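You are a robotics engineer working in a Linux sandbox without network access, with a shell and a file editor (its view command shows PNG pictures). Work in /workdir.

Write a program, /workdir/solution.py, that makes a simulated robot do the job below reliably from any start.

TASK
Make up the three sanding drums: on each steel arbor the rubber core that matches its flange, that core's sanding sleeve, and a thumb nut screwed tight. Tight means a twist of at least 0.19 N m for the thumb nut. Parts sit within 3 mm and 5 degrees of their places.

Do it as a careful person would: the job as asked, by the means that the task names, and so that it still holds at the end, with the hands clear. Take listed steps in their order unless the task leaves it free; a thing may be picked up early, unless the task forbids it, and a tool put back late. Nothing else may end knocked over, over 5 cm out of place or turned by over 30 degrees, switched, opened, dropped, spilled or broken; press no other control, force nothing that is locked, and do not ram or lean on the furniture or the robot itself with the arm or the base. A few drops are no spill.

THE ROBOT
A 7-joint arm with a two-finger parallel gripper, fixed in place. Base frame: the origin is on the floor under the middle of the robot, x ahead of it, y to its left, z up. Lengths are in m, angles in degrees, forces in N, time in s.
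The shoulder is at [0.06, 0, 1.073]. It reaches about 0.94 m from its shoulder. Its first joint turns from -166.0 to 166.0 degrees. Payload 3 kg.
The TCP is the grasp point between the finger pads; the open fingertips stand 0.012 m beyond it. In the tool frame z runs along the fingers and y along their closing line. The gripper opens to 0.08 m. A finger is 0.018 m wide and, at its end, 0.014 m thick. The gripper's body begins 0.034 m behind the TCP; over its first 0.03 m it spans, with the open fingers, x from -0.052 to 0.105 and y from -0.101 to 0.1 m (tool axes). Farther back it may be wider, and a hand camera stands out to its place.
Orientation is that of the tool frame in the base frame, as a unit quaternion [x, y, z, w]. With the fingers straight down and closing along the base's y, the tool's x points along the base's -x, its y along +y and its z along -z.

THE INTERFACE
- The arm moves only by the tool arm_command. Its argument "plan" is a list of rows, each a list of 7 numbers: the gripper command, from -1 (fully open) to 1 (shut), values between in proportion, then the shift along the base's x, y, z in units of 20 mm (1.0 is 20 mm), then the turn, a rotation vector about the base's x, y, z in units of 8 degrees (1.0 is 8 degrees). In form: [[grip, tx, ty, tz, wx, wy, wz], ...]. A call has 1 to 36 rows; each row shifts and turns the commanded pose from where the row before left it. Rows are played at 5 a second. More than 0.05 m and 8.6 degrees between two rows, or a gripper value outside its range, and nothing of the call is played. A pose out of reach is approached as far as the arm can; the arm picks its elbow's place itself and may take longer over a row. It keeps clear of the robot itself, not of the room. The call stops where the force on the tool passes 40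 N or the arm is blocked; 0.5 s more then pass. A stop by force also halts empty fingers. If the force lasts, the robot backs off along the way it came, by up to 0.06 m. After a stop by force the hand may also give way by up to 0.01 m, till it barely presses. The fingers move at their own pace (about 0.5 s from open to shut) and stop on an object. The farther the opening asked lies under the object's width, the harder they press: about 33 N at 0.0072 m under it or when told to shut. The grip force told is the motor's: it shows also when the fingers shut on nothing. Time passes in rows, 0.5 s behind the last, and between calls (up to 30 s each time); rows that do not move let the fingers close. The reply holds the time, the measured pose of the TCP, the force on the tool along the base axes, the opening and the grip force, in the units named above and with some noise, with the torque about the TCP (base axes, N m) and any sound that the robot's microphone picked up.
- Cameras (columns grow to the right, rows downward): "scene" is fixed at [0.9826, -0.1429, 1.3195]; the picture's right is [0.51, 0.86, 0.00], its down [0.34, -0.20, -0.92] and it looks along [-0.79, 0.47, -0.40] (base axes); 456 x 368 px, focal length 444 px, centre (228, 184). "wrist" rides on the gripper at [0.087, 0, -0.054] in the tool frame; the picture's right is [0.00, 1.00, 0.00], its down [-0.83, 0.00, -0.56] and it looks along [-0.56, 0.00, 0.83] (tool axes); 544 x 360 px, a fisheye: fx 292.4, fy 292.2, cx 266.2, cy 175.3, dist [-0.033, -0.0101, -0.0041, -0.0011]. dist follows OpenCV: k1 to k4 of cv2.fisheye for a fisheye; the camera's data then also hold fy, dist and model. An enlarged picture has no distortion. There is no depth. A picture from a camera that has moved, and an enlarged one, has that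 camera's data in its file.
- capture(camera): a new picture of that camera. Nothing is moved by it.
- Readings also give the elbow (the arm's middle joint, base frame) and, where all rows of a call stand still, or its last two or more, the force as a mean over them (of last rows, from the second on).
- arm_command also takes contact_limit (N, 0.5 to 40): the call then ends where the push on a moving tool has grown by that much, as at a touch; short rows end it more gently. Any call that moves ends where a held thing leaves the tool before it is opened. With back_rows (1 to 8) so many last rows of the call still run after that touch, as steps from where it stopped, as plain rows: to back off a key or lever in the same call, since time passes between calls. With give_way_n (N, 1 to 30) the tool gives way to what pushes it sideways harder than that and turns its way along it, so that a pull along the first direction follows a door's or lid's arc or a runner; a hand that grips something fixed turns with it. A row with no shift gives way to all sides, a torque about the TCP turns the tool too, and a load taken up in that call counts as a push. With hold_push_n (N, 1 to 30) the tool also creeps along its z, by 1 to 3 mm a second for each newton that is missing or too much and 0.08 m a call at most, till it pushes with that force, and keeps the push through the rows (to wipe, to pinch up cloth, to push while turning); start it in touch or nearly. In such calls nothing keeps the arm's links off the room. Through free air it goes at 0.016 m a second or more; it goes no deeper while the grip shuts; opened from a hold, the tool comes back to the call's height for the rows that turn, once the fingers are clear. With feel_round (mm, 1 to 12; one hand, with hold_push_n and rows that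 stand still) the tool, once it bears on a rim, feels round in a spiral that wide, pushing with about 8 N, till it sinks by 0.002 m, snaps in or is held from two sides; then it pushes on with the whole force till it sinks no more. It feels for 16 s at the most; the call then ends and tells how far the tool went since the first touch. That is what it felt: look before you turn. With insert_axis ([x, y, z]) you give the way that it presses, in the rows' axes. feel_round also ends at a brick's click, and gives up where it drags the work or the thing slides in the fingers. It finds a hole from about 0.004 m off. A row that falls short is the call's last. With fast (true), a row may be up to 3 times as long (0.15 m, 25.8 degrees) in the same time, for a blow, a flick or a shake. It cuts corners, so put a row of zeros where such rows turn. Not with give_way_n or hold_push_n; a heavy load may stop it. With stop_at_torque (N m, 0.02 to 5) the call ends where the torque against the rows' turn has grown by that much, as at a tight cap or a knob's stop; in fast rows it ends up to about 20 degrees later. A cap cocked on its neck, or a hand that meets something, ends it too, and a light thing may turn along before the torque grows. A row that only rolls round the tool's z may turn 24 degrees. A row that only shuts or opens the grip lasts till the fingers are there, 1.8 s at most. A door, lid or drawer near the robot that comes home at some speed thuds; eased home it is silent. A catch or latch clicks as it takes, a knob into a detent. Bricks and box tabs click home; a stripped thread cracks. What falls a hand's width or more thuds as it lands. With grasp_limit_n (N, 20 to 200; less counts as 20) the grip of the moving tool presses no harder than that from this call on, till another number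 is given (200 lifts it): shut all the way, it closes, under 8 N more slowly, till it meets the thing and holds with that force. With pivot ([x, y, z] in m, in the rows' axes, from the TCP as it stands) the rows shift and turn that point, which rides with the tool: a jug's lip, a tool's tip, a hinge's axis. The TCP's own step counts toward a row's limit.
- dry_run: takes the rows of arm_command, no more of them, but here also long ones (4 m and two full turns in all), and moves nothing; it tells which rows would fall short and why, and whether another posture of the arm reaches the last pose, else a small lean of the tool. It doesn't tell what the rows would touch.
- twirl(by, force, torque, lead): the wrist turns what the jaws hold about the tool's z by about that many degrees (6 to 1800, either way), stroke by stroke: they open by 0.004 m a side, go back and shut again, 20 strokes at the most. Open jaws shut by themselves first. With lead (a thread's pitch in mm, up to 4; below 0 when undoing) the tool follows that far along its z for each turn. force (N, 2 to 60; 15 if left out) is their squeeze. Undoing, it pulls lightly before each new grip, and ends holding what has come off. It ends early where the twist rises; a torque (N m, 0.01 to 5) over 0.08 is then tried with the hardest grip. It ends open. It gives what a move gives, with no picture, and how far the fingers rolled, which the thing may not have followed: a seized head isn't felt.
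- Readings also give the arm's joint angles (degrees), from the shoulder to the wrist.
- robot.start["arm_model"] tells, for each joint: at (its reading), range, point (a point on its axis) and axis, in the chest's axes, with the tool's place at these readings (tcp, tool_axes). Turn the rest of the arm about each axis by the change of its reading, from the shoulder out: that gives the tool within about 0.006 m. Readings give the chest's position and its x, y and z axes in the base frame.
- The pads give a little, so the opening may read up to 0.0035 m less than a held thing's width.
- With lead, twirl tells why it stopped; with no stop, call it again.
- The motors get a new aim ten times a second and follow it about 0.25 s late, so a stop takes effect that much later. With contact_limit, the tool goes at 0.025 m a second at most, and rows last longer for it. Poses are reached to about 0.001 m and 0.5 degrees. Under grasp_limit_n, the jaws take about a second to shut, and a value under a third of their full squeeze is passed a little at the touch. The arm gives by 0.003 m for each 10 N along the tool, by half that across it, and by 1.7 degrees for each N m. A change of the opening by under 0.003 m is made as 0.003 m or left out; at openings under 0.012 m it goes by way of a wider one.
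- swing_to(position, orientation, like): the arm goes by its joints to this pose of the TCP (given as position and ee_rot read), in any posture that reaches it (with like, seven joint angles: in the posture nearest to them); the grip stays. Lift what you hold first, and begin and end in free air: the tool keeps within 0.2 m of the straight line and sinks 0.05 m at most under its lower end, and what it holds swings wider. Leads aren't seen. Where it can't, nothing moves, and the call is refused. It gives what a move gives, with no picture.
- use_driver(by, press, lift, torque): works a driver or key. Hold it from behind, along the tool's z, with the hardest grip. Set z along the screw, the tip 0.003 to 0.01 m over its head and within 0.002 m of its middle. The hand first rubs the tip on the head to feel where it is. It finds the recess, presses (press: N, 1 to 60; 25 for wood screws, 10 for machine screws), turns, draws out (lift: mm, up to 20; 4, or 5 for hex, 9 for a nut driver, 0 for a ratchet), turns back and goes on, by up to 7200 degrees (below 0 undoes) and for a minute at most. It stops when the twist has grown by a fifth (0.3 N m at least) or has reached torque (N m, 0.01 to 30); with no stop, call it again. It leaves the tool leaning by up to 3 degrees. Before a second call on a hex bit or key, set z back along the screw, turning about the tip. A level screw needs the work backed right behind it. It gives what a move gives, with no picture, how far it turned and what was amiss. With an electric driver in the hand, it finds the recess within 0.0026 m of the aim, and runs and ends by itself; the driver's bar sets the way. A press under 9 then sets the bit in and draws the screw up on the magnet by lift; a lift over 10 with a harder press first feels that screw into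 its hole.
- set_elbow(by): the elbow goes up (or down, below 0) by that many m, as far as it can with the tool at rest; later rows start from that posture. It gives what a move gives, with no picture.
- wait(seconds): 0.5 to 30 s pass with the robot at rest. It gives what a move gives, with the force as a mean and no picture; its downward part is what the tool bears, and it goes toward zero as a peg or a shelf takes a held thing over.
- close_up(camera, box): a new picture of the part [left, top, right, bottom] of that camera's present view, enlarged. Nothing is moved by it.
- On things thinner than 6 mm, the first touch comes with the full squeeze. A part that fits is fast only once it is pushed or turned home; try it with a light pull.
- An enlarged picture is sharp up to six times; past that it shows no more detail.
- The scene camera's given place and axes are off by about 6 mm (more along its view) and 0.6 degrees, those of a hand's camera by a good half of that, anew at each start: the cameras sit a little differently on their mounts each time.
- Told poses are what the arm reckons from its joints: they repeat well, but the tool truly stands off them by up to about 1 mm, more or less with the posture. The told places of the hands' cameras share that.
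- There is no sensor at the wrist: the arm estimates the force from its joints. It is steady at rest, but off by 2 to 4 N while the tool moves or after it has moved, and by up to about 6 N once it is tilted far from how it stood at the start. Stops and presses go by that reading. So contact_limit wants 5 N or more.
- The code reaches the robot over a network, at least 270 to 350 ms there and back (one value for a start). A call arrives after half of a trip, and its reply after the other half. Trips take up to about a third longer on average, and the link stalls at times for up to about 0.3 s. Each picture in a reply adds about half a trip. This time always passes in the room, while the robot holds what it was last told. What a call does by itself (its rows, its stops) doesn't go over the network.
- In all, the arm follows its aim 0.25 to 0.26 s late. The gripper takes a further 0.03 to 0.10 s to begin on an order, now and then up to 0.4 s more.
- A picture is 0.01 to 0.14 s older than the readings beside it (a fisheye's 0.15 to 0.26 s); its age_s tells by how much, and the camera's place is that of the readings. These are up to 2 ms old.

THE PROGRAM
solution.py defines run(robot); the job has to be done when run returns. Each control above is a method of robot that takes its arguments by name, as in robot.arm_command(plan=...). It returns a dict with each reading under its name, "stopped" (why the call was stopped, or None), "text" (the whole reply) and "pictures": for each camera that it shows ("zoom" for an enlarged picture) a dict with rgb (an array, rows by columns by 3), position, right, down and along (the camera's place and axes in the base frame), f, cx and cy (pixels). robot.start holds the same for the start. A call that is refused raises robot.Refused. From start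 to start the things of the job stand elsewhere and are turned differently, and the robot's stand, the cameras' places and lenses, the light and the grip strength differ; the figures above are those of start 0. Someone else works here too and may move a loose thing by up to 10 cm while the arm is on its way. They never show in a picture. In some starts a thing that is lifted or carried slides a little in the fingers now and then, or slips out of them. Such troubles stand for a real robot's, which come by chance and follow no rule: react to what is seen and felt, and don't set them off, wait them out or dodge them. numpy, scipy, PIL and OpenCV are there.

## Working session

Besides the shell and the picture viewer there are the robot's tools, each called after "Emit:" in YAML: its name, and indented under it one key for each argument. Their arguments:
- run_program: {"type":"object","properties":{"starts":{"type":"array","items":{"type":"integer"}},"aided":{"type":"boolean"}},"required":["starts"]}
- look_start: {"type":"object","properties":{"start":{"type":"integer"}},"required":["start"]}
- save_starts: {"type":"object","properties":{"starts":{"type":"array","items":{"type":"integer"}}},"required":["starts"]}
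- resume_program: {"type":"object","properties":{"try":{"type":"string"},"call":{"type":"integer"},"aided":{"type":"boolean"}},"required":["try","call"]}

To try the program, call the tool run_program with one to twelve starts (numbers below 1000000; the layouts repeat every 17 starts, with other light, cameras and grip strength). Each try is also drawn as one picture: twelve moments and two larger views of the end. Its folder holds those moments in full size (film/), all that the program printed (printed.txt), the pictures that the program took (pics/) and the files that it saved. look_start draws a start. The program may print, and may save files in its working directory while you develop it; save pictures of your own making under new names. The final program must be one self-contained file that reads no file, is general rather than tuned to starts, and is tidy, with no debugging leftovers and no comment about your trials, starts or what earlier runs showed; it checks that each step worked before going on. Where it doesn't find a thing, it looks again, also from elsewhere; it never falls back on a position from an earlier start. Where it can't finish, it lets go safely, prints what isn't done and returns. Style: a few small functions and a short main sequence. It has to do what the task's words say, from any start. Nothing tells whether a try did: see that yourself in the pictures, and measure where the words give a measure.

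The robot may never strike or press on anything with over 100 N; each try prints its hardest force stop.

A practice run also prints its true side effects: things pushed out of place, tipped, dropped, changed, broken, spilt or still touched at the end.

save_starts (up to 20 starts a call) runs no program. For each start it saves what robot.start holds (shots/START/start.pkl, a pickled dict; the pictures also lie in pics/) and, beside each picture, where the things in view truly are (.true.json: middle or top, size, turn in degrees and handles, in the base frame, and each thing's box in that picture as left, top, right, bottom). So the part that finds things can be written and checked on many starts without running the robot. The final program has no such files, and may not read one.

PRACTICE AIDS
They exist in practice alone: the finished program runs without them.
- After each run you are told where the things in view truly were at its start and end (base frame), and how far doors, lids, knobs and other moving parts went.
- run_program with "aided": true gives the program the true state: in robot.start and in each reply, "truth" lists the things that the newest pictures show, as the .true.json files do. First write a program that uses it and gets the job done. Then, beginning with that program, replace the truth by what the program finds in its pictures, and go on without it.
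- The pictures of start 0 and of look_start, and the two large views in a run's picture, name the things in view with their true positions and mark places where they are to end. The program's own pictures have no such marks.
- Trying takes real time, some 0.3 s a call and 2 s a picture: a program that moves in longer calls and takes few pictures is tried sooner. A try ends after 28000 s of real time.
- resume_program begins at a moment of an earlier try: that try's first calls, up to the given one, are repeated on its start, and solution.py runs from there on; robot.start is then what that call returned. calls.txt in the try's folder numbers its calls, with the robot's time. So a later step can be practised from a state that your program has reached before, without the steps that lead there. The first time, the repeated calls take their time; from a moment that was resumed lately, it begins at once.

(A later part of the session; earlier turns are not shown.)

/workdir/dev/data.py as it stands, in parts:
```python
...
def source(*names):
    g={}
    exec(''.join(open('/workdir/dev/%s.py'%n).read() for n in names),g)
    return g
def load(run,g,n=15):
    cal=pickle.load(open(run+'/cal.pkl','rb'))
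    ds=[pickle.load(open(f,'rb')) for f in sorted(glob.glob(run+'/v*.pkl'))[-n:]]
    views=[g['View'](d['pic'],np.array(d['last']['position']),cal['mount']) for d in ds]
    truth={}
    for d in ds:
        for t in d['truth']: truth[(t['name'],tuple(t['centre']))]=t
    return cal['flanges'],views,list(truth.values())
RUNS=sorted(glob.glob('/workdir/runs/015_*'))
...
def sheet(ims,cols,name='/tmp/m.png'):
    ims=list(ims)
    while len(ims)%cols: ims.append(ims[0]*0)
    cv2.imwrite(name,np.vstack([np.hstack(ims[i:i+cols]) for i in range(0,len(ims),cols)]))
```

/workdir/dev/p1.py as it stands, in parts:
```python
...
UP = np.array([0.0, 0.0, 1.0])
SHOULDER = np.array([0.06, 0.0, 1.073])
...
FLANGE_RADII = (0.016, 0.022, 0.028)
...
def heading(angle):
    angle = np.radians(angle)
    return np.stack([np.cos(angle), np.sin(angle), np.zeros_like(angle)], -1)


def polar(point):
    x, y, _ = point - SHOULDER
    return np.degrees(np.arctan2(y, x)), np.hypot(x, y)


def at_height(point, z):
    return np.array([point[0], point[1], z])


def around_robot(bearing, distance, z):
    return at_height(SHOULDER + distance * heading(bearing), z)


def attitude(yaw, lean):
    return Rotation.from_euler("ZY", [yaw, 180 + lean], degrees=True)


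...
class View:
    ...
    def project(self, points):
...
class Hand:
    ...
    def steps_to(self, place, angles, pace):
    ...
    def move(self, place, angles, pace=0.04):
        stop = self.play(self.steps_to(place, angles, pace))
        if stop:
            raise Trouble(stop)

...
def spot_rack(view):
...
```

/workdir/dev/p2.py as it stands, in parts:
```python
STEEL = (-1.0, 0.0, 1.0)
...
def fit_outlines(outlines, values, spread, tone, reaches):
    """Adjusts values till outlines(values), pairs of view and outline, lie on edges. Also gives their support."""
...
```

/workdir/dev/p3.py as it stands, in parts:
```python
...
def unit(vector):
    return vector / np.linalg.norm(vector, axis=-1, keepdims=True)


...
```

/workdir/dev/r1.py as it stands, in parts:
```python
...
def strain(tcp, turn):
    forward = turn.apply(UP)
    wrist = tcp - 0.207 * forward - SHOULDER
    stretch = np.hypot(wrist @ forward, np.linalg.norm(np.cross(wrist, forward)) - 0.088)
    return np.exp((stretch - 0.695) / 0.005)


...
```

```bash
cd /workdir; ls shots; ls shots/0 shots/0/pics; cat shots/0/pics/*scene.true.json | head -60; python3 -c "
import pickle,glob
for f in sorted(glob.glob('shots/*/start.pkl')):
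    s=pickle.load(open(f,'rb')); print(f,[ (k,s[k]) for k in s if 'chest' in k and 'pos' in k], s['position'])
print(s.keys())
"; cat /tmp/g.py
```

```text
0
1
10
11
12
13
14
15
16
2
3
4
5
6
7
8
9
shots/0:
pics
start.pkl

shots/0/pics:
000_scene.json
000_scene.png
000_scene.true.json
000_wrist.json
000_wrist.png
000_wrist.true.json
{"time_s": 0.0, "things": [{"name": "small drum core", "centre": [0.362, 0.093, 0.885], "size": [0.026, 0.026, 0.05], "yaw": -81.0, "tilt": 0, "foot_top_z": [0.86, 0.91], "box": [154, 244, 171, 276]}, {"name": "small sanding sleeve", "centre": [0.452, 0.065, 0.884], "size": [0.032, 0.032, 0.049], "yaw": -149.0, "tilt": 0, "foot_top_z": [0.86, 0.909], "box": [157, 275, 180, 314]}, {"name": "medium drum core", "centre": [0.432, 0.334, 0.885], "size": [0.038, 0.038, 0.05], "yaw": -95.0, "tilt": 0, "foot_top_z": [0.86, 0.91], "box": [288, 225, 311, 258]}, {"name": "medium sanding sleeve", "centre": [0.446, -0.013, 0.884], "size": [0.044, 0.044, 0.049], "yaw": 64.0, "tilt": 0, "foot_top_z": [0.86, 0.909], "box": [100, 286, 134, 332]}, {"name": "large drum core", "centre": [0.487, 0.514, 0.885], "size": [0.05, 0.05, 0.05], "yaw": 86.0, "tilt": 0, "foot_top_z": [0.86, 0.91], "box": [375, 213, 406, 247]}, {"name": "large sanding sleeve", "centre": [0.54, 0.403, 0.884], "size": [0.056, 0.056, 0.049], "yaw": -95.0, "tilt": 0, "foot_top_z": [0.86, 0.909], "box": [352, 239, 389, 281]}, {"name": "thumb nut", "centre": [0.392, 0.179, 0.868], "size": [0.025, 0.025, 0.016], "yaw": -37.0, "tilt": 0, "foot_top_z": [0.86, 0.876], "box": [208, 255, 222, 270]}, {"name": "thumb nut", "centre": [0.428, 0.455, 0.868], "size": [0.025, 0.025, 0.016], "yaw": 39.0, "tilt": 0, "foot_top_z": [0.86, 0.876], "box": [338, 226, 352, 238]}, {"name": "thumb nut", "centre": [0.438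, 0.255, 0.868], "size": [0.025, 0.025, 0.016], "yaw": 17.0, "tilt": 0, "foot_top_z": [0.86, 0.876], "box": [258, 256, 268, 271]}]}shots/0/start.pkl [('chest position', [-0.0, -0.0001, 1.073])] [0.0972, 0.4058, 1.1638]
shots/1/start.pkl [('chest position', [0.0001, -0.0, 1.0731])] [0.4459, -0.0817, 1.169]
shots/10/start.pkl [('chest position', [-0.0, 0.0001, 1.073])] [0.1397, 0.3803, 1.1909]
shots/11/start.pkl [('chest position', [0.0, -0.0001, 1.0729])] [0.5141, 0.0124, 1.1491]
shots/12/start.pkl [('chest position', [0.0, -0.0001, 1.0732])] [-0.0888, 0.4782, 1.2096]
shots/13/start.pkl [('chest position', [-0.0002, -0.0, 1.073])] [0.5136, 0.0085, 1.2054]
shots/14/start.pkl [('chest position', [0.0, 0.0, 1.073])] [0.4962, 0.1561, 1.2195]
shots/15/start.pkl [('chest position', [-0.0002, -0.0001, 1.073])] [0.2496, 0.318, 1.1657]
shots/16/start.pkl [('chest position', [-0.0001, -0.0002, 1.0731])] [0.2882, 0.4416, 1.1594]
shots/2/start.pkl [('chest position', [0.0, -0.0, 1.0729])] [0.3815, 0.3089, 1.1523]
shots/3/start.pkl [('chest position', [0.0001, 0.0002, 1.073])] [0.4326, -0.1391, 1.1635]
shots/4/start.pkl [('chest position', [0.0, 0.0001, 1.0729])] [0.3611, 0.3613, 1.1659]
shots/5/start.pkl [('chest position', [0.0001, 0.0, 1.0729])] [0.3685, 0.0841, 1.1469]
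shots/6/start.pkl [('chest position', [-0.0001, -0.0, 1.0731])] [0.3355, 0.348, 1.1697]
shots/7/start.pkl [('chest position', [0.0001, -0.0001, 1.073])] [-0.16, -0.4215, 1.1841]
shots/8/start.pkl [('chest position', [0.0001, -0.0, 1.0731])] [0.2014, 0.4246, 1.2159]
shots/9/start.pkl [('chest position', [-0.0002, -0.0001, 1.0729])] [0.329, 0.3742, 1.1641]
dict_keys(['stopped', 'text', 'time', 'position', 'ee_rot', 'contact_force', 'wrist_torque', 'grip_width', 'finger_force', 'joint angles', 'elbow', 'chest position', 'chest axes', 'pictures', 'arm_model'])
import sys,time,re; sys.path.insert(0,'/workdir/dev')
from data import *
g=source('p1','p2','p3','p4','r1'); globals().update(g)
np.set_printoptions(precision=2,suppress=True,linewidth=170)
ims=[]
for r in sorted(glob.glob('runs/017_*')):
    cal=pickle.load(open(r+'/cal.pkl','rb')); mount=cal['mount']; fl=cal['flanges']; V=[]
    for l in open(r+'/notes.txt'):
        w=l.split(); d=pickle.load(open(r+'/v%03d.pkl'%int(w[0]),'rb'))
        V.append((int(w[6]),View(d['pic'],np.array(d['last']['position']),mount),int(w[3]),int(w[4]),float(w[5]),Rotation.from_quat(d['last']['ee_rot'])))
    print(r,'old',mount*1000,fl[1]*1000)
    fl,sup=fit_flanges(mount,[v[:2] for v in V],fl,(0.004,0.002,0.001),0.005)
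    print('   new',mount*1000,fl[1]*1000,sup)
    for size,v,yaw,lean,h,R in V:
        if size!=1: continue
        x,s=fit_outlines(lambda x:[(v,fl[1]+[*x,0]+0.022*CIRCLE)],np.zeros(2),0.003,STEEL,(0.002,0.001))
        yy=np.degrees(np.arctan2(*(-R.apply([1,0,0]))[1::-1]))
        print(f'{yaw} {lean} {h}',(attitude(yy,0).inv().apply([*x,0])*1000)[:2],end='\n' if h==0.12 else '  ')
        if r.endswith('t1') and (yaw,lean) in((30,0),(165,0)) and h!=0.12:
            o=fl[1]+[*x,0]+0.022*CIRCLE; f,n,c=find_edges(v,STEEL,o,0.002); im=np.ascontiguousarray(v.picture['rgb'][...,::-1])
            for p,q,nn in zip(v.project(o),f,n):
                cv2.line(im,tuple(np.int32(p).tolist()),tuple(np.int32(p+(q-p)*10).tolist()),(0,255,0),1)
            ims.append(cv2.resize(im,(544,544)))
sheet(ims,3)
```

```bash
cd /workdir; cat > /tmp/a.py <<'E'
import sys,time,re; sys.path.insert(0,'/workdir/dev')
from data import *
g=source('p1','p2','p3','p4','r1'); globals().update(g)
np.set_printoptions(precision=2,suppress=True,linewidth=170)
def fit2(mount, views, flanges, reaches):
    def outlines(values):
        mount[:] = values[6:]
        return [(view, [*values[2 * size:2 * size + 2], 0.884] + FLANGE_RADII[size] * circle) for size, view in views]
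    circle = heading(np.arange(0, 360, 4))
    spread = np.array([0.01] * 6 + [0.005] * 6)
    values, support = fit_outlines(outlines, np.r_[flanges[:, :2].ravel(), mount], spread, STEEL, reaches)
    return np.c_[values[:6].reshape(3, 2), [0.884] * 3], support
for s in (7,11):
    r='runs/018_start%d'%s
    st=pickle.load(open('shots/%d/start.pkl'%s,'rb'))
    class R: start=st
    mount=Hand(R).mount; m0=mount.copy()
    fs=[f for f in sorted(glob.glob(r+'/v*.pkl'))][:19]
    ds=[pickle.load(open(f,'rb')) for f in fs]
    V=[View(d['pic'],np.array(d['last']['position']),mount) for d in ds]
    sc,fl=spot_rack(V[0]); V=[(i%3,v) for i,v in enumerate(V[1:])]
    for n in (9,18):
        fl,sup=fit2(mount,V[:n],fl,(0.012, 0.008, 0.004, 0.002, 0.001))
        print(s,n,sup,(fl*1000).ravel(),(mount-m0)*1000,np.linalg.norm(np.diff(fl,axis=0),axis=1)*1000)
    T={}
    for f in sorted(glob.glob('runs/016_start%d/v*.pkl'%s))[-12:]:
        for t in pickle.load(open(f,'rb'))['truth'] or []:
            if t['centre'][2]>0.9: T[t['name'],tuple(t['centre'])]=1
    print(sorted(T))
E
python3 /tmp/a.py
```

```text
7 9 0.9271916909034242 [ 185.36 -613.7   884.    107.77 -613.53  884.     19.14 -613.36  884.  ] [ 3.51  1.28 -1.11  5.64  0.84  2.19] [77.59 88.63]
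7 18 0.8338185587299302 [ 185.07 -614.48  884.    107.67 -613.7   884.     19.26 -612.79  884.  ] [ 3.83  0.7   0.16  6.06  4.37 -4.83] [77.41 88.41]
[('large drum core', (0.02, -0.614, 0.909)), ('large sanding sleeve', (0.02, -0.615, 0.908)), ('medium drum core', (0.108, -0.614, 0.909)), ('medium sanding sleeve', (0.108, -0.614, 0.908)), ('sander switch', (-0.1, -0.895, 0.915)), ('sanding disc', (0.04, -0.926, 0.99)), ('small drum core', (0.185, -0.614, 0.909)), ('small sanding sleeve', (0.186, -0.614, 0.908)), ('thumb nut', (0.108, -0.614, 0.949)), ('thumb nut', (0.185, -0.614, 0.949)), ('vice jaw', (-0.3, -0.433, 0.93)), ('vice screw bar', (-0.3, -0.359, 0.906))]
11 9 0.9250422088544978 [613.72 185.18 884.   613.92 107.62 884.   614.16  18.97 884.  ] [-1.35  0.37 -0.78  0.56  0.48  0.71] [77.56 88.65]
11 18 0.858593687607411 [613.85 185.03 884.   613.92 107.62 884.   613.99  19.15 884.  ] [-1.47 -1.21  0.06  4.42  0.62 -0.96] [77.41 88.47]
[('large drum core', (0.613, 0.02, 0.909)), ('large sanding sleeve', (0.614, 0.02, 0.908)), ('medium drum core', (0.614, 0.108, 0.909)), ('medium sanding sleeve', (0.614, 0.108, 0.908)), ('sanding disc', (0.926, 0.04, 0.99)), ('small drum core', (0.614, 0.185, 0.909)), ('small sanding sleeve', (0.614, 0.185, 0.908)), ('thumb nut', (0.614, 0.02, 0.949)), ('thumb nut', (0.614, 0.108, 0.949)), ('thumb nut', (0.614, 0.185, 0.949)), ('thumb nut', (0.615, 0.021, 0.969)), ('thumb nut', (0.615, 0.109, 0.969)), ('thumb nut', (0.615, 0.185, 0.967))]
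```

```bash
cd /workdir; cat > /tmp/a.py <<'E'
import sys,time,re; sys.path.insert(0,'/workdir/dev')
from data import *
g=source('p1','p2','p3','p4','r1'); globals().update(g)
np.set_printoptions(precision=0,suppress=True,linewidth=170)
for r in RUNS:
    fl,views,truth=load(r,g)
    al=unit(fl[0]-fl[2]); out=np.cross(al,UP); 
    s=np.sign(out@(fl[1]-SHOULDER)); out*=s
    print(r[-8:],s,np.array(polar(fl[1]))*[1,1000],round(np.degrees(np.arctan2(out[1],out[0])),1),[(t['name'],(np.array([al,out])@(t['centre']-fl[1]))*1000) for t in truth if t['name'] in('sanding disc','vice jaw')],{t['name'] for t in truth if not re.search('core|sleeve|nut|disc|vice|switch',t['name'])})
E
python3 /tmp/a.py
```

```text
5_start1 1.0 [ 16. 576.] -0.0 [('vice jaw', array([-408., -180.])), ('sanding disc', array([-68., 312.]))] {'finishing sponge', 'pine offcut', 'open wax tin', 'rough spacer block', 'tape measure', 'dowel tin', 'steel dish', 'wooden mallet', 'dowel pin', 'pencil'}
_start11 1.0 [ 11. 564.] -0.0 [('vice jaw', array([-408., -180.])), ('sanding disc', array([-67., 312.]))] {'finishing sponge', 'pine offcut', 'open wax tin', 'rough spacer block', 'tape measure', 'dowel tin', 'wooden mallet', 'dowel pin', 'pencil'}
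_start12 1.0 [ 61. 543.] 45.0 [('vice jaw', array([-408., -181.])), ('sanding disc', array([-68., 312.]))] {'finishing sponge', 'pine offcut', 'open wax tin', 'rough spacer block', 'tape measure', 'dowel tin', 'steel dish', 'wooden mallet', 'dowel pin', 'pencil'}
_start13 1.0 [ 23. 657.] -0.1 [('sanding disc', array([-67., 312.])), ('vice jaw', array([-408., -179.]))] {'finishing sponge', 'pine offcut', 'open wax tin', 'rough spacer block', 'dowel tin', 'steel dish', 'wooden mallet', 'dowel pin', 'pencil'}
_start16 1.0 [ 21. 592.] -0.1 [('sanding disc', array([-67., 312.])), ('vice jaw', array([-408., -179.]))] {'finishing sponge', 'pine offcut', 'open wax tin', 'rough spacer block', 'tape measure', 'dowel tin', 'steel dish', 'wooden mallet', 'dowel pin', 'pencil'}
5_start2 1.0 [ 27. 678.] -0.0 [('sanding disc', array([-68., 312.])), ('vice jaw', array([-408., -180.]))] {'finishing sponge', 'pine offcut', 'open wax tin', 'rough spacer block', 'dowel tin', 'steel dish', 'wooden mallet', 'dowel pin', 'pencil'}
5_start3 1.0 [ 17. 528.] 0.0 [('vice jaw', array([-408., -180.])), ('sanding disc', array([-69., 312.]))] {'finishing sponge', 'pine offcut', 'open wax tin', 'rough spacer block', 'tape measure', 'dowel tin', 'steel dish', 'wooden mallet', 'dowel pin', 'pencil'}
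5_start4 1.0 [ 25. 611.] -0.0 [('sanding disc', array([-68., 312.])), ('vice jaw', array([-408., -180.]))] {'finishing sponge', 'pine offcut', 'open wax tin', 'rough spacer block', 'oil bottle cap', 'tape measure', 'dowel tin', 'steel dish', 'wooden mallet', 'dowel pin', 'pencil'}
5_start6 1.0 [ 19. 480.] -0.0 [('vice jaw', array([-407., -180.])), ('sanding disc', array([-67., 312.]))] {'finishing sponge', 'pine offcut', 'open wax tin', 'rough spacer block', 'tape measure', 'dowel tin', 'steel dish', 'wooden mallet', 'dowel pin', 'pencil'}
5_start7 1.0 [-86. 616.] -90.0 [('vice jaw', array([-408., -180.])), ('sanding disc', array([-68., 312.]))] {'finishing sponge', 'pine offcut', 'open wax tin', 'rough spacer block', 'tape measure', 'dowel tin', 'wooden mallet', 'dowel pin', 'pencil'}
5_start9 1.0 [ 33. 479.] 0.0 [('sanding disc', array([-68., 312.])), ('vice jaw', array([-408., -180.]))] {'finishing sponge', 'pine offcut', 'open wax tin', 'rough spacer block', 'oil bottle cap', 'dowel tin', 'steel dish', 'wooden mallet', 'dowel pin', 'pencil'}
```

```bash
cd /workdir; cat > /tmp/a.py <<'E'
import sys,time,re; sys.path.insert(0,'/workdir/dev')
from data import *
g=source('p1','p2','p3','p4','r1'); globals().update(g)
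ims=[]
r='/workdir/runs/015_start7'
fl,views,truth=load(r,g)
al=unit(fl[0]-fl[2]); out=np.cross(al,UP); o=at_height(fl[1],0.86)
for v in (views[1],views[2],views[3],views[7]):
    im=cv2.resize(np.ascontiguousarray(v.picture['rgb'][...,::-1]),None,fx=1.4,fy=1.4,interpolation=cv2.INTER_CUBIC)
    P=[o+a*al+b*out+0.12*UP for a in np.linspace(-0.19,0.054,20) for b in np.linspace(0.17,0.3,8)]
    for q in v.project(np.array(P)): cv2.circle(im,tuple(np.int32(q*1.4).tolist()),1,(0,0,255),-1)
    ims.append(im)
sheet(ims,2)
E
python3 /tmp/a.py
```

```text
(no output)
```

View /tmp/m.png

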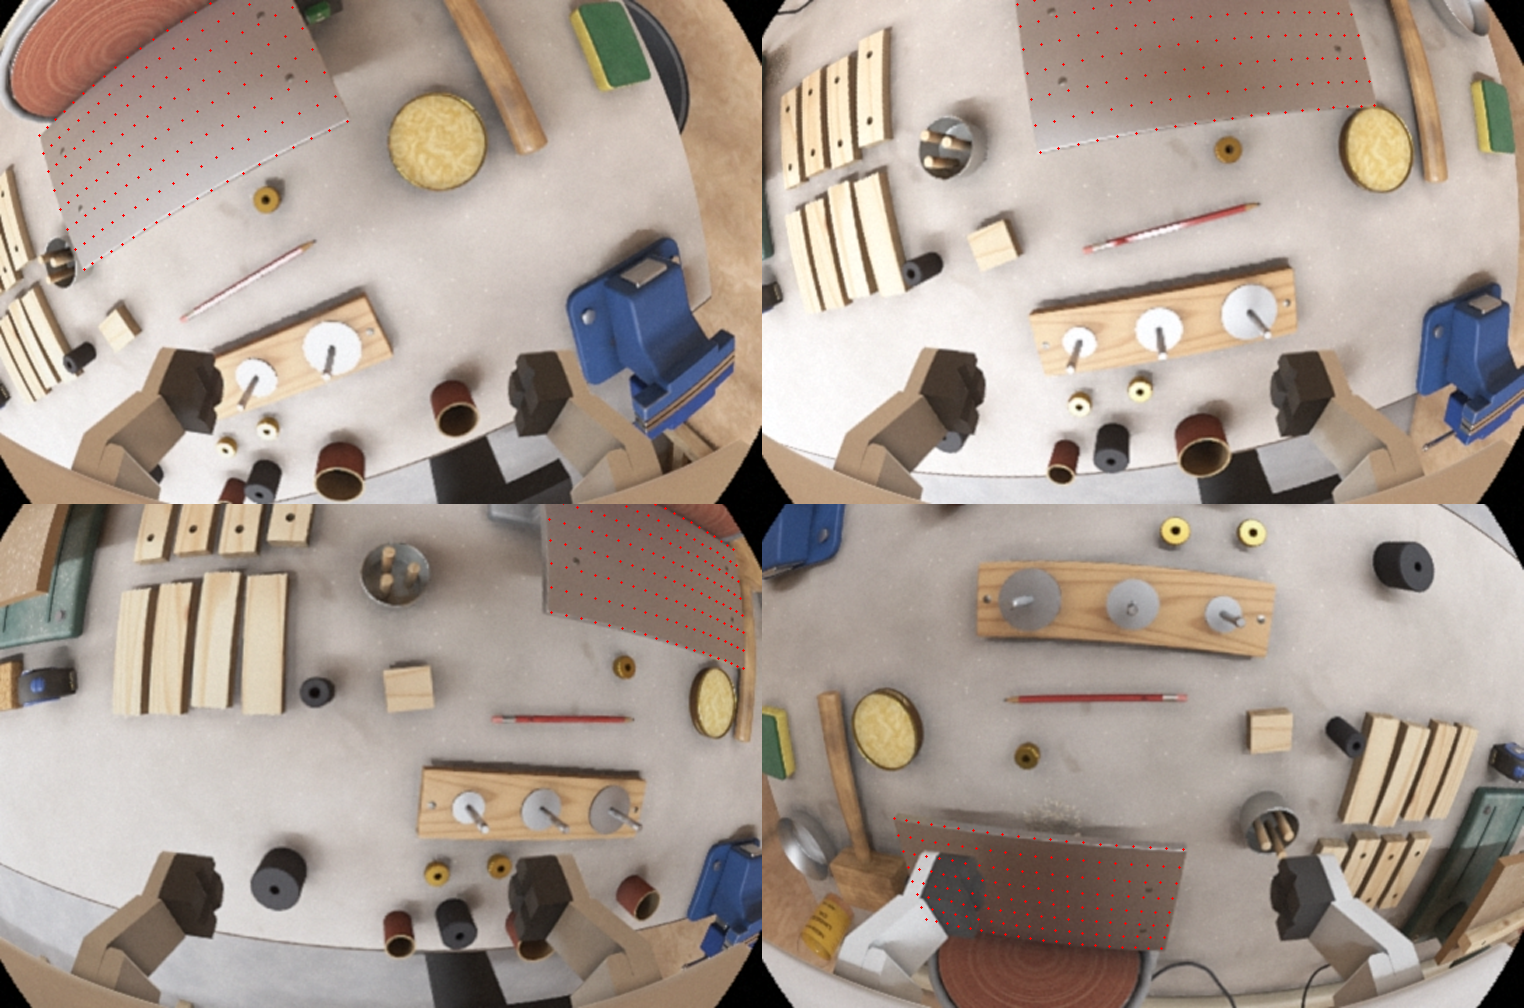

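```bash
cd /workdir; ls runs | head -30; for d in $(grep -l twirl runs/*/calls.txt); do echo == $d; dd=$(dirname $d); wc -c $dd/printed.txt; done
```

```text
002_start1
003_start11
004_start11
005_start11
006_start11
007_start11
008_start11
009_start11
010_start11
011_start11
012_start5
013_start13
013_start14
013_start2
013_start7
014_start0
014_start1
014_start10
014_start15
014_start28
014_start30
014_start5
014_start8
015_start1
015_start11
015_start12
015_start13
015_start16
015_start2
015_start3
== runs/006_start11/calls.txt
8642 runs/006_start11/printed.txt
== runs/008_start11/calls.txt
5333 runs/008_start11/printed.txt
== runs/009_start11/calls.txt
3626 runs/009_start11/printed.txt
== runs/010_start11/calls.txt
7979 runs/010_start11/printed.txt
== runs/011_start11/calls.txt
2001 runs/011_start11/printed.txt
```

```bash
cd /workdir; for n in 009 010 011; do echo == $n; grep -n "def run" -A32 runs/${n}_start11/solution.py | cut -c1-170 | head -34; cut -c1-230 runs/${n}_start11/printed.txt | head -42; done
```

```text
== 009
58:def run(robot):
59-    a = Arm(robot)
60-    def tq(n=6):
61-        T = [robot.wait(seconds=0.5) for i in range(n)]
62-        t = np.array([r['wrist_torque'] for r in T]); a.last = T[-1]
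63-        print('    yaw %.2f z %.4f tz %.3f +- %.3f' % ((a.R * DOWN.inv()).as_rotvec(degrees=True)[2], a.p[2], t[:, 2].mean(), t[:, 2].std()), T[-1]['mean force'], T[-1
64-    a.last = robot.wait(seconds=0.5); a.cp, a.cR = a.p, a.R
65-    a.grip = 0
66-    a.move(a.cp, att(90)); tq()
67-    jaws(a, 0, grasp_limit_n=200); tq()
68-    for y in range(75, -100, -15):
69-        r = a.move(a.cp, att(y))
70-        if 'sound' in r['text'] or 'crack' in r['text']: print(r['text'])
71-        tq()
72-        print([(t['centre'], t['yaw']) for t in robot.capture(camera='wrist')['truth'] if t['name'] == 'thumb nut' and t['centre'][2] > 0.9])
73-    jaws(a, 0.05); tq()
move [0.6136 0.0195 0.9507] -> [0.6138, 0.0195, 0.9508] roterr [-0.08 -0.08 -0.16] t 265.7 None F [-0.2, -0.5, 1.0] w 0.0409 0.1 []
    yaw 90.00 z 0.9508 tz -0.012 +- 0.004 [-0.21, -0.57, 1.17] 0.0409 0.0
    time: 275.1 | position: [0.6139, 0.0195, 0.9508] | contact_force: [-1.0, -0.8, 2.8] | mean force: [0.28, -0.51, 1.43] | wrist_torque: [-0.01, 0.14, -0.02] | grip_width: 0.0237 | finger_force: 37.1 | STOP None
    yaw 89.84 z 0.9508 tz -0.018 +- 0.007 [0.72, -0.64, 1.76] 0.0237 36.9
move [0.6136 0.0195 0.9507] -> [0.6141, 0.0202, 0.951] roterr [-0.09 -0.07 -0.62] t 284.6 None F [2.0, -0.4, 1.8] w 0.0237 37.3 []
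    yaw 75.30 z 0.9509 tz 0.142 +- 0.049 [1.82, 0.85, 1.97] 0.0237 37.6
[([0.614, 0.02, 0.942], -87.0)]
move [0.6136 0.0195 0.9507] -> [0.614, 0.0194, 0.9508] roterr [-0.06  0.1  -0.26] t 294.5 None F [-0.1, -0.9, 0.5] w 0.0242 37.1 []
    yaw 60.00 z 0.9506 tz 0.092 +- 0.108 [0.54, -0.73, -0.01] 0.0242 36.7
[([0.614, 0.02, 0.942], -93.0)]
move [0.6136 0.0195 0.9507] -> [0.6139, 0.0194, 0.9506] roterr [-0.19  0.17  0.23] t 304.6 None F [-2.1, 0.0, 0.3] w 0.0237 37.0 []
    yaw 44.92 z 0.9504 tz -0.088 +- 0.108 [-1.43, -1.44, 0.59] 0.0237 36.9
[([0.614, 0.02, 0.942], -93.0)]
move [0.6136 0.0195 0.9507] -> [0.6145, 0.0199, 0.9505] roterr [-0.06  0.22 -0.6 ] t 314.5 None F [0.3, -1.6, 0.8] w 0.0242 36.7 []
    yaw 30.13 z 0.9506 tz 0.025 +- 0.085 [4.12, -0.36, 0.79] 0.0242 37.1
[([0.614, 0.02, 0.942], -93.0)]
move [0.6136 0.0195 0.9507] -> [0.6142, 0.0196, 0.9506] roterr [-0.11 -0.01  0.18] t 324.4 None F [0.9, 0.1, 0.5] w 0.0237 37.5 []
    yaw 14.70 z 0.9506 tz -0.165 +- 0.071 [1.31, 0.35, 0.89] 0.0237 36.8
[([0.614, 0.02, 0.942], -92.0)]
move [0.6136 0.0195 0.9507] -> [0.6142, 0.0196, 0.9506] roterr [ 0.    0.11 -0.34] t 334.3 None F [0.4, 0.3, -0.2] w 0.0242 37.0 []
    yaw 0.11 z 0.9505 tz 0.087 +- 0.106 [-0.06, 0.07, -0.54] 0.0242 36.8
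[([0.614, 0.02, 0.942], -92.0)]
move [0.6136 0.0195 0.9507] -> [0.6143, 0.0195, 0.9506] roterr [0.01 0.11 0.06] t 344.4 None F [-0.3, 0.3, -0.8] w 0.0237 36.7 []
    yaw -15.17 z 0.9506 tz -0.218 +- 0.100 [-0.25, 0.2, -0.88] 0.0237 37.4
[([0.614, 0.02, 0.942], -92.0)]
move [0.6136 0.0195 0.9507] -> [0.6139, 0.0197, 0.9505] roterr [ 0.14  0.08 -0.2 ] t 354.4 None F [1.9, 0.1, 0.5] w 0.0242 37.0 []
    yaw -30.13 z 0.9504 tz -0.038 +- 0.103 [-1.92, 0.6, 0.44] 0.0242 36.6
[([0.614, 0.02, 0.942], -94.0)]
move [0.6136 0.0195 0.9507] -> [0.6143, 0.0194, 0.9505] roterr [0.19 0.17 0.18] t 364.5 None F [0.2, -0.8, 0.8] w 0.0238 36.9 []
    yaw -45.18 z 0.9504 tz -0.190 +- 0.098 [0.03, -1.72, 0.72] 0.0237 36.7
[([0.614, 0.02, 0.942], -93.0)]
move [0.6136 0.0195 0.9507] -> [0.6139, 0.0199, 0.9504] roterr [-0.08  0.31 -0.41] t 374.5 None F [0.5, -0.1, -0.5] w 0.0242 36.7 []
    yaw -59.90 z 0.9502 tz 0.058 +- 0.064 [1.26, 0.02, -0.21] 0.0242 37.2
[([0.614, 0.02, 0.942], -94.0)]
move [0.6136 0.0195 0.9507] -> [0.6139, 0.0198, 0.9506] roterr [0.14 0.18 0.21] t 384.4 None F [0.0, -1.3, 0.1] w 0.0237 37.1 []
    yaw -75.05 z 0.9502 tz -0.085 +- 0.028 [-0.4, -1.32, 0.05] 0.0237 37.6
[([0.614, 0.02, 0.942], -93.0)]
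move [0.6136 0.0195 0.9507] -> [0.614, 0.0193, 0.9505] roterr [ 0.16  0.   -0.4 ] t 394.5 None F [-1.6, -1.9, 0.3] w 0.0242 37.0 []
    yaw -90.00 z 0.9504 tz 0.020 +- 0.042 [-0.76, -0.35, 0.78] 0.0242 37.4
[([0.614, 0.02, 0.942], -93.0)]
    time: 404.6 | position: [0.614, 0.0194, 0.9506] | contact_force: [-0.5, -1.0, 0.8] | mean force: [-0.57, -0.53, 0.33] | wrist_torque: [0.01, -0.04, -0.08] | grip_width: 0.0503 | finger_force: 0.1 | STOP None
    yaw -90.00 z 0.9505 tz -0.080 +- 0.000 [-0.49, -0.66, 0.84] 0.0503 0.0
== 010
58:def run(robot):
59-    a = Arm(robot)
60-    def nut(): return [(t['yaw']) for t in robot.capture(camera='wrist')['truth'] if t['name'] == 'thumb nut' and t['centre'][2] > 0.9]
61-    def yaw(): return round((a.R * DOWN.inv()).as_rotvec(degrees=True)[2], 1)
62-    def turn(deg, step, **kw):
63-        y0 = yaw(); t0 = a.last['wrist_torque'][2]; n = int(abs(deg) / step)
64-        a.last = robot.arm_command(plan=[[a.grip, 0, 0, 0, 0, 0, deg / n / 8]] * n, **kw)
65-        print(deg, step, kw, 'yaw', y0, yaw(), 'tz', t0, a.last['wrist_torque'][2], a.last['grip_width'], a.last['finger_force'], a.last['stopped'], nut(), [l for l in
66-    a.last = robot.wait(seconds=0.5); a.cp, a.cR = a.p, a.R
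67-    a.grip = 0
68-    a.move(a.cp, att(160))
69-    for lim in (0.15, 0.2, 0.3, 0.4, 0.5, 0.7, 1.0):
70-        jaws(a, 0.036); jaws(a, 0, grasp_limit_n=200)
71-        turn(-30, 1, stop_at_torque=lim)
72-    jaws(a, 0.036); print(nut()); jaws(a, 0)
73-    for i in range(6): turn(-4, 2)
74-    for lim in (0.1, 0.2, 0.3, 0.4, 0.5):
75-        jaws(a, 0.036); jaws(a, 0, grasp_limit_n=200)
76-        turn(30, 1, stop_at_torque=lim)
77-    jaws(a, 0.05)
move [0.6136 0.0195 0.9507] -> [0.6138, 0.0199, 0.9506] roterr [-0.13 -0.09 -0.08] t 267.5 None F [-1.5, -0.5, 1.4] w 0.0409 0.1 []
    time: 268.8 | position: [0.6139, 0.0199, 0.9505] | contact_force: [-1.4, -0.7, 1.4] | mean force: [-1.38, -0.51, 1.57] | wrist_torque: [0.06, -0.04, 0.1] | grip_width: 0.0358 | finger_force: 0.1 | STOP None
    time: 270.0 | position: [0.6138, 0.0196, 0.9505] | contact_force: [-1.0, -1.0, 1.4] | mean force: [-1.4, -0.89, 1.58] | wrist_torque: [0.17, -0.12, 0.04] | grip_width: 0.0241 | finger_force: 37.1 | STOP None
-30 1 {'stop_at_torque': 0.15} yaw 159.8 159.0 tz 0.04 -0.06 0.0241 36.7 stopped in row 3: the torque grew by the amount asked; the commanded pose is now the measured one [-76.0] []
    time: 273.2 | position: [0.6138, 0.0196, 0.9505] | contact_force: [-0.9, -0.3, 0.9] | mean force: [-0.83, -0.48, 0.95] | wrist_torque: [0.08, -0.06, 0.08] | grip_width: 0.0361 | finger_force: 0.1 | STOP None
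    time: 274.8 | position: [0.6138, 0.0196, 0.9505] | contact_force: [-0.8, -0.4, 1.1] | mean force: [-0.87, -0.42, 0.92] | wrist_torque: [0.09, -0.05, 0.09] | grip_width: 0.0241 | finger_force: 37.5 | STOP None
-30 1 {'stop_at_torque': 0.2} yaw 159.3 141.5 tz 0.09 0.06 0.0237 36.8 stopped in row 19: the torque grew by the amount asked; the commanded pose is now the measured one [-82.0] []
    time: 282.9 | position: [0.6137, 0.0197, 0.9505] | contact_force: [1.3, 0.3, 1.4] | mean force: [1.03, 0.34, 1.41] | wrist_torque: [-0.04, 0.21, 0.04] | grip_width: 0.0357 | finger_force: 0.0 | STOP None
    time: 284.1 | position: [0.6137, 0.0197, 0.9505] | contact_force: [2.1, 0.6, 1.4] | mean force: [1.1, 0.2, 1.69] | wrist_torque: [-0.17, 0.38, 0.14] | grip_width: 0.0237 | finger_force: 36.6 | STOP None
-30 1 {'stop_at_torque': 0.3} yaw 141.6 141.0 tz 0.14 -0.1 0.0237 36.9 stopped in row 3: the torque grew by the amount asked; the commanded pose is now the measured one [-82.0] []
    time: 287.5 | position: [0.6137, 0.0197, 0.9505] | contact_force: [0.5, -0.1, 1.6] | mean force: [0.77, -0.16, 1.55] | wrist_torque: [0.02, 0.16, 0.05] | grip_width: 0.0357 | finger_force: 0.0 | STOP None
    time: 288.8 | position: [0.6137, 0.0197, 0.9505] | contact_force: [-0.4, -1.1, 2.3] | mean force: [0.67, -0.19, 1.78] | wrist_torque: [0.09, 0.1, -0.03] | grip_width: 0.0237 | finger_force: 36.3 | STOP None
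-30 1 {'stop_at_torque': 0.4} yaw 141.2 139.8 tz -0.03 0.07 0.0237 37.2 stopped in row 3: the torque grew by the amount asked; the commanded pose is now the measured one [-83.0] []
    time: 292.6 | position: [0.6137, 0.0198, 0.9505] | contact_force: [-0.2, -0.1, 1.8] | mean force: [0.17, -0.27, 1.73] | wrist_torque: [-0.01, 0.06, 0.07] | grip_width: 0.0357 | finger_force: 0.0 | STOP None
    time: 293.9 | position: [0.6137, 0.0198, 0.9505] | contact_force: [1.0, -0.2, 1.8] | mean force: [0.12, -0.38, 2.08] | wrist_torque: [0.07, 0.12, 0.11] | grip_width: 0.0237 | finger_force: 36.9 | STOP None
-30 1 {'stop_at_torque': 0.5} yaw 139.9 110.0 tz 0.11 0.08 0.0237 36.7 None [-87.0] []
    time: 303.8 | position: [0.614, 0.0202, 0.9505] | contact_force: [1.2, 0.4, 0.7] | mean force: [1.18, 0.46, 0.55] | wrist_torque: [-0.03, 0.15, -0.02] | grip_width: 0.0357 | finger_force: 0.0 | STOP None
    time: 305.1 | position: [0.614, 0.0202, 0.9504] | contact_force: [0.5, 0.9, 1.0] | mean force: [1.11, 0.49, 1.29] | wrist_torque: [0.04, -0.02, -0.04] | grip_width: 0.0237 | finger_force: 36.9 | STOP None
-30 1 {'stop_at_torque': 0.7} yaw 110.0 80.1 tz -0.04 0.05 0.0237 37.1 None [-89.0] []
    time: 315.3 | position: [0.6138, 0.0197, 0.9504] | contact_force: [-0.9, 0.7, 2.0] | mean force: [-0.86, 0.74, 1.75] | wrist_torque: [-0.16, -0.12, 0.04] | grip_width: 0.0357 | finger_force: 0.0 | STOP None
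    time: 316.6 | position: [0.6138, 0.0196, 0.9504] | contact_force: [-1.4, 0.5, 1.7] | mean force: [-0.81, 0.71, 2.11] | wrist_torque: [-0.15, -0.3, -0.02] | grip_width: 0.0237 | finger_force: 36.8 | STOP None
-30 1 {'stop_at_torque': 1.0} yaw 80.1 49.9 tz -0.02 0.16 0.0238 37.3 None [-90.0] []
    time: 325.8 | position: [0.6139, 0.0199, 0.9503] | contact_force: [-0.4, -0.2, 1.6] | mean force: [-0.26, -0.36, 1.6] | wrist_torque: [-0.1, 0.02, 0.09] | grip_width: 0.0358 | finger_force: 0.1 | STOP None
[-90.0]
    time: 327.6 | position: [0.6139, 0.0199, 0.9502] | contact_force: [-0.6, -0.5, 1.9] | mean force: [-0.25, -0.34, 2.04] | wrist_torque: [-0.11, 0.03, 0.04] | grip_width: 0.0238 | finger_force: 37.4 | STOP None
-4 2 {} yaw 49.7 46.3 tz 0.04 0.2 0.0237 36.9 None [-90.0] []
-4 2 {} yaw 46.3 42.5 tz 0.2 0.18 0.0237 37.4 None [-90.0] []
-4 2 {} yaw 42.5 38.7 tz 0.18 0.3 0.0238 36.9 None [-90.0] []
-4 2 {} yaw 38.7 34.4 tz 0.3 0.3 0.0241 37.2 None [-91.0] []
-4 2 {} yaw 34.4 30.4 tz 0.3 0.23 0.0242 36.6 None [-91.0] []
-4 2 {} yaw 30.4 26.2 tz 0.23 0.19 0.0242 37.4 None [-91.0] []
    time: 339.7 | position: [0.614, 0.0199, 0.9501] | contact_force: [0.3, -0.3, -0.2] | mean force: [0.18, -0.36, 0.04] | wrist_torque: [0.08, 0.22, -0.01] | grip_width: 0.0363 | finger_force: 0.0 | STOP None
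    time: 340.9 | position: [0.614, 0.0199, 0.9502] | contact_force: [0.1, -0.5, 0.4] | mean force: [0.17, -0.32, 0.08] | wrist_torque: [0.29, 0.33, -0.03] | grip_width: 0.0242 | finger_force: 36.6 | STOP None
30 1 {'stop_at_torque': 0.1} yaw 26.0 26.2 tz -0.03 0.11 0.0242 37.1 stopped in row 2: the torque grew by the amount asked; the commanded pose is now the measured one [-91.0] []
    time: 343.7 | position: [0.614, 0.0199, 0.9502] | contact_force: [-0.1, -0.2, 0.0] | mean force: [-0.13, 0.02, 0.05] | wrist_torque: [0.1, 0.18, -0.02] | grip_width: 0.0363 | finger_force: 0.1 | STOP None
    time: 345.0 | position: [0.614, 0.0199, 0.9502] | contact_force: [0.1, -0.4, 0.0] | mean force: [-0.13, 0.03, 0.13] | wrist_torque: [0.14, 0.24, -0.14] | grip_width: 0.0242 | finger_force: 36.9 | STOP None
30 1 {'stop_at_torque': 0.2} yaw 26.0 26.6 tz -0.14 0.2 0.0242 37.1 stopped in row 3: the torque grew by the amount asked; the commanded pose is now the measured one [-91.0] []
    time: 348.0 | position: [0.614, 0.0199, 0.9502] | contact_force: [-0.5, -0.8, 0.1] | mean force: [-0.34, -0.74, 0.21] | wrist_torque: [0.12, 0.12, -0.01] | grip_width: 0.0363 | finger_force: 0.1 | STOP None
    time: 349.4 | position: [0.614, 0.0199, 0.9501] | contact_force: [-0.4, -0.8, 0.2] | mean force: [-0.36, -0.72, 0.26] | wrist_torque: [-0.09, 0.04, -0.14] | grip_width: 0.0242 | finger_force: 37.0 | STOP None
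30 1 {'stop_at_torque': 0.3} yaw 26.2 46.9 tz -0.14 -0.09 0.0237 37.5 stopped in row 22: the torque grew by the amount asked; the commanded pose is now the measured one [-90.0] []
    time: 358.7 | position: [0.6138, 0.0198, 0.9501] | contact_force: [-0.4, -0.1, 1.1] | mean force: [-0.52, -0.13, 1.08] | wrist_torque: [-0.05, 0.05, -0.1] | grip_width: 0.0357 | finger_force: 0.2 | STOP None
    time: 359.9 | position: [0.6138, 0.0198, 0.9501] | contact_force: [-2.0, 0.0, 3.5] | mean force: [-0.42, -0.12, 1.58] | wrist_torque: [0.04, 0.09, -0.03] | grip_width: 0.0237 | finger_force: 37.0 | STOP None
== 011
58:def run(robot):
59-    a = Arm(robot)
60-    def nut(): return [(t['yaw']) for t in robot.capture(camera='wrist')['truth'] if t['name'] == 'thumb nut' and t['centre'][2] > 0.9]
61-    def yaw(): return round((a.R * DOWN.inv()).as_rotvec(degrees=True)[2], 1)
62-    def cmd(rows, **kw):
63-        a.last = robot.arm_command(plan=rows, **kw); return a.last['wrist_torque'][2]
64-    def turn(deg, n):
65-        t0 = cmd([[1, 0, 0, 0, 0, 0, 0]], grasp_limit_n=200)
66-        t1 = cmd([[1, 0, 0, 0, 0, 0, deg / n / 8]] * n); y1 = yaw(); w = a.last['grip_width']; txt = a.last['text']
67-        t2 = cmd([[0.1, 0, 0, 0, 0, 0, 0]])
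68-        print(deg, n, 'yaw', y1, yaw(), 'tz', t0, t1, t2, 'twist %.2f' % (t1 - t2), w, nut(), [l for l in txt.split('\n') if 'sound' in l or 'heard' in l])
69-    a.last = robot.wait(seconds=0.5); a.cp, a.cR = a.p, a.R
70-    a.grip = 0
71-    a.move(a.cp, att(170))
72-    for i in range(10): turn(-4, 1)
73-    for deg, n in [(-8, 1), (-8, 1), (-15, 2), (-15, 2), (-20, 1), (-20, 1), (-40, 2), (-40, 2), (-40, 5)]: turn(deg, n)
74-    a.last = robot.twirl(by=360, force=15, torque=0.6, lead=1.25); brief(a.last); print(nut())
75-    jaws(a, 0.05)
move [0.6136 0.0195 0.9507] -> [0.6136, 0.0195, 0.9509] roterr [ 0.08 -0.35 -0.13] t 267.7 None F [-1.1, -0.6, 1.0] w 0.0409 0.1 []
-4 1 yaw 166.6 166.0 tz 0.02 0.24 0.04 twist 0.20 0.0241 [-79.0] []
-4 1 yaw 162.8 162.2 tz 0.06 0.23 0.05 twist 0.18 0.0242 [-81.0] []
-4 1 yaw 158.4 157.9 tz 0.07 0.27 0.0 twist 0.27 0.0242 [-83.0] []
-4 1 yaw 154.6 154.0 tz -0.11 0.07 -0.06 twist 0.13 0.0242 [-83.0] []
-4 1 yaw 150.3 150.2 tz -0.09 0.11 -0.04 twist 0.15 0.0241 [-83.0] []
-4 1 yaw 146.2 146.0 tz -0.02 -0.05 -0.08 twist 0.03 0.0238 [-83.0] []
-4 1 yaw 142.5 141.9 tz -0.09 0.25 0.08 twist 0.17 0.0237 [-83.0] []
-4 1 yaw 138.6 137.9 tz 0.05 0.34 0.1 twist 0.24 0.0237 [-84.0] []
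-4 1 yaw 134.5 134.4 tz 0.12 0.36 0.14 twist 0.22 0.0238 [-86.0] []
-4 1 yaw 130.6 129.8 tz 0.16 0.43 0.14 twist 0.29 0.0239 [-87.0] []
-8 1 yaw 122.4 122.4 tz 0.06 0.3 0.1 twist 0.20 0.0244 [-88.0] []
-8 1 yaw 114.4 113.9 tz 0.16 0.09 0.03 twist 0.06 0.0239 [-88.0] []
-15 2 yaw 99.7 99.0 tz 0.04 0.35 0.03 twist 0.32 0.0239 [-88.0] []
-15 2 yaw 84.0 84.0 tz 0.09 0.06 0.01 twist 0.05 0.0241 [-89.0] []
-20 1 yaw 64.3 64.3 tz 0.03 0.13 0.02 twist 0.11 0.0242 [-91.0] []
-20 1 yaw 44.0 44.0 tz 0.1 -0.14 0.01 twist -0.15 0.0238 [-93.0] []
-40 2 yaw 3.9 4.0 tz 0.07 0.01 0.02 twist -0.01 0.0238 [-101.0] []
-40 2 yaw -35.6 -36.3 tz 0.16 0.34 -0.01 twist 0.35 0.0241 [-101.0] []
-40 5 yaw -75.9 -75.9 tz 0.06 0.04 -0.01 twist 0.05 0.0242 [-102.0] []
    time: 393.4 | position: [0.614, 0.0197, 0.9504] | contact_force: [0.5, -0.8, 0.5] | mean force: [0.42, -0.9, 0.46] | wrist_torque: [0.09, 0.05, 0.07] | grip_width: 0.0382 | finger_force: 0.0 | fingers rolled: 231.0 | strokes: 
[-118.0]
    time: 395.6 | position: [0.614, 0.0197, 0.9503] | contact_force: [0.6, -0.9, 0.6] | mean force: [0.46, -0.83, 0.45] | wrist_torque: [0.09, 0.06, 0.07] | grip_width: 0.0503 | finger_force: 0.1 | STOP None
```

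```bash
cd /workdir; cat > dev/x1.py <<'E'

def run(robot):
    hand = Hand(robot)
    hand.move(around_robot(10, 0.5, 1.1), (40, 0))
    for d in (0.36, 0.46, 0.56, 0.66, 0.76):
        for lean, z in ((0, 0.88), (45, 0.88), (50, 0.88), (62, 0.93), (-28, 0.88), (-45, 0.92)):
            line = ''
            for yaw in range(-120, 226, 15):
                steps = hand.steps_to(around_robot(10, d, z), (10 + yaw, lean), 0.05)
                rows = [[-1, *map(float, np.divide(step, [0.02] * 3 + [8] * 3))] for step in steps]
                r = robot.dry_run(plan=rows)
                bad = 'every row is in reach' not in r['text']
                line += ('#' if bad else '.') + ('s' if strain(around_robot(10, d, z), attitude(10 + yaw, lean)) > 1 else ' ') + '   '
                if bad: open('bad.txt', 'a').write(f'{d} {lean} {yaw} {r}\n')
            open('map.txt', 'a').write(f'{d} {lean:4d}  {line}\n')
E
cd dev; cat p1.py p2.py p3.py p4.py r1.py x1.py > ../solution.py; cd ..
python3 - <<'E'
import pickle,glob,json,numpy as np
s=pickle.load(open('/workdir/shots/0/start.pkl','rb')); print(s['arm_model'])
import sys; sys.path.insert(0,'/workdir/dev')
from data import *
g=source('p1','p2','p3','p4','r1'); globals().update(g)
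P=[];seen={}
for r in RUNS:
    fl,views,truth=load(r,g)
    al=unit(fl[2]-fl[0]); out=np.cross(UP,al)
    for t in truth:
        p=(np.array([al,out])@(t['centre']-fl[1])*1000).round()
        if any(k in t['name'] for k in('core','sleeve','nut')): P.append(p)
        else: seen.setdefault(t['name'],[]).append((p.tolist(),t.get('size'),t.get('foot_top_z')))
P=np.array(P); print(P.min(0),P.max(0),np.sort(P[:,1])[-8:],np.sort(P[:,1])[:8])
for k,v in seen.items(): print(k,np.min([a[0] for a in v],0),np.max([a[0] for a in v],0),v[0][1:])
E
```

```text
{'at': [73.01, -28.02, 9.77, 132.67, 4.74, 74.99, 80.48], 'range': [[-164.0, 164.0], [-99.0, 99.0], [-164.0, 164.0], [6.0, 174.0], [-164.0, 164.0], [-33.0, 179.0], [-209.0, 119.0]], 'point': [[0.06, 0.0, 0.0], [0.06, 0.0, 0.0], [0.0166, -0.142, 0.279], [0.0242, -0.0692, 0.3172], [0.0827, 0.3187, 0.2975], [0.0827, 0.3187, 0.2975], [0.0973, 0.4056, 0.1906]], 'axis': [[0.0, 0.0, 1.0], [-0.9564, 0.2921, 0.0], [-0.1372, -0.4493, 0.8828], [-0.9863, 0.1446, -0.0797], [0.1605, 0.9527, -0.2579], [-0.9861, 0.1662, 0.0002], [0.0, 0.0012, -1.0]], 'slides': [False, False, False, False, False, False, False], 'tcp': [0.0973, 0.4057, 0.0906], 'tool_axes': [[-1.0, 0.0009, 0.0], [0.0009, 1.0, 0.0012], [0.0, 0.0012, -1.0]]}
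[-322. -178.] [225. 154.] [ 49.  53.  70.  99. 130. 138. 148. 154.] [-178. -168. -164. -160. -156. -156. -153. -148.]
open wax tin [257. 136.] [259. 136.] ([0.09, 0.09, 0.022], [0.86, 0.882])
sander switch [207. 281.] [209. 281.] (None, None)
finishing sponge [487. 166.] [489. 167.] (None, None)
wooden mallet [337. 246.] [339. 247.] ([0.307, 0.115, 0.061], [0.86, 0.921])
vice jaw [ 407. -181.] [ 408. -179.] (None, None)
sanding disc [ 67. 312.] [ 69. 312.] (None, None)
steel dish [477. 336.] [479. 337.] ([0.12, 0.117, 0.036], [0.86, 0.896])
pencil [27. 91.] [29. 91.] ([0.172, 0.008, 0.008], [0.86, 0.868])
dowel pin [-170.  194.] [-147.  218.] ([0.01, 0.01, 0.06], [0.864, 0.924])
pine offcut [-143.  106.] [-141.  106.] ([0.042, 0.038, 0.02], [0.86, 0.88])
dowel tin [-163.  206.] [-161.  206.] ([0.06, 0.058, 0.04], [0.86, 0.9])
rough spacer block [-428.  134.] [-276.  145.] ([0.13, 0.038, 0.02], [0.86, 0.88])
tape measure [-558.  100.] [-556.  101.] ([0.072, 0.032, 0.067], [0.86, 0.927])
vice screw bar [ 407. -255.] [ 409. -254.] (None, None)
oil bottle cap [478. 486.] [478. 486.] ([0.032, 0.032, 0.016], [1.035, 1.051])
```

Emit:
run_program:
  starts: [11]
  aided: true

```text
start 11: the program ran to its end; ended at 265 s after 721 calls; force stops 0; side effects: none; picture: runs/019_start11/film.png
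truly, at the start (base frame, m): small drum core middle [0.627, -0.049, 0.885], turned 57.0 degrees; small sanding sleeve middle [0.553, 0.014, 0.884], turned 13.0 degrees; medium drum core middle [0.576, 0.405, 0.885], turned 168.0 degrees; medium sanding sleeve middle [0.471, 0.056, 0.884], turned 170.0 degrees; large drum core middle [0.637, 0.279, 0.885], turned 124.0 degrees; large sanding sleeve middle [0.489, 0.195, 0.884], turned -178.0 degrees; thumb nut middle [0.533, 0.336, 0.868], turned 26.0 degrees; thumb nut middle [0.744, 0.327, 0.868], turned -157.0 degrees; thumb nut middle [0.538, 0.094, 0.868], turned -65.0 degrees; pencil middle [0.705, 0.08, 0.864], turned -85.0 degrees; vice jaw middle [0.434, -0.3, 0.93], slid to 0.0 (shut 0.0, open 0.08); open wax tin middle [0.75, -0.15, 0.871], turned -90.0 degrees; pine offcut middle [0.72, 0.25, 0.87], turned -80.0 degrees; vice screw bar middle [0.359, -0.3, 0.906], turned to 0.0 degrees (shut 0.0, open 200.0); sanding disc middle [0.926, 0.04, 0.99], turned to 0.0 degrees (shut 0.0, open 360.0)
truly, at the end (base frame, m): small drum core middle [0.627, -0.049, 0.885], turned 57.0 degrees; small sanding sleeve middle [0.553, 0.014, 0.884], turned 13.0 degrees; medium drum core middle [0.576, 0.405, 0.885], turned 168.0 degrees; medium sanding sleeve middle [0.471, 0.056, 0.884], turned 170.0 degrees; large drum core middle [0.637, 0.279, 0.885], turned 124.0 degrees; large sanding sleeve middle [0.489, 0.195, 0.884], turned -178.0 degrees; thumb nut middle [0.533, 0.336, 0.868], turned 26.0 degrees; thumb nut middle [0.744, 0.327, 0.868], turned -157.0 degrees; thumb nut middle [0.538, 0.094, 0.868], turned -65.0 degrees; pencil middle [0.705, 0.08, 0.864], turned -85.0 degrees; pine offcut middle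 [0.72, 0.25, 0.87], turned -80.0 degrees; dowel pin middle [0.82, 0.256, 0.894], turned -90.0 degrees; dowel pin middle [0.808, 0.277, 0.894], turned -90.0 degrees; open wax tin middle [0.75, -0.15, 0.871], turned -90.0 degrees; sanding disc middle [0.926, 0.04, 0.99], turned to 0.0 degrees (shut 0.0, open 360.0); dowel tin middle [0.82, 0.27, 0.88], turned -90.0 degrees
truly, parts that move: vice jaw slides from 0 (shut) to 80 (open) mm: 0 at the start, 0 to 0 on the way, 0 at the end; vice screw bar turns from 0 (shut) to 200 (open) degrees: 0 at the start, 0 to 0 on the way, 0 at the end; sanding disc turns from 0 (shut) to 360 (open) degrees: 0 at the start, 0 to 0 on the way, 0 at the end
```

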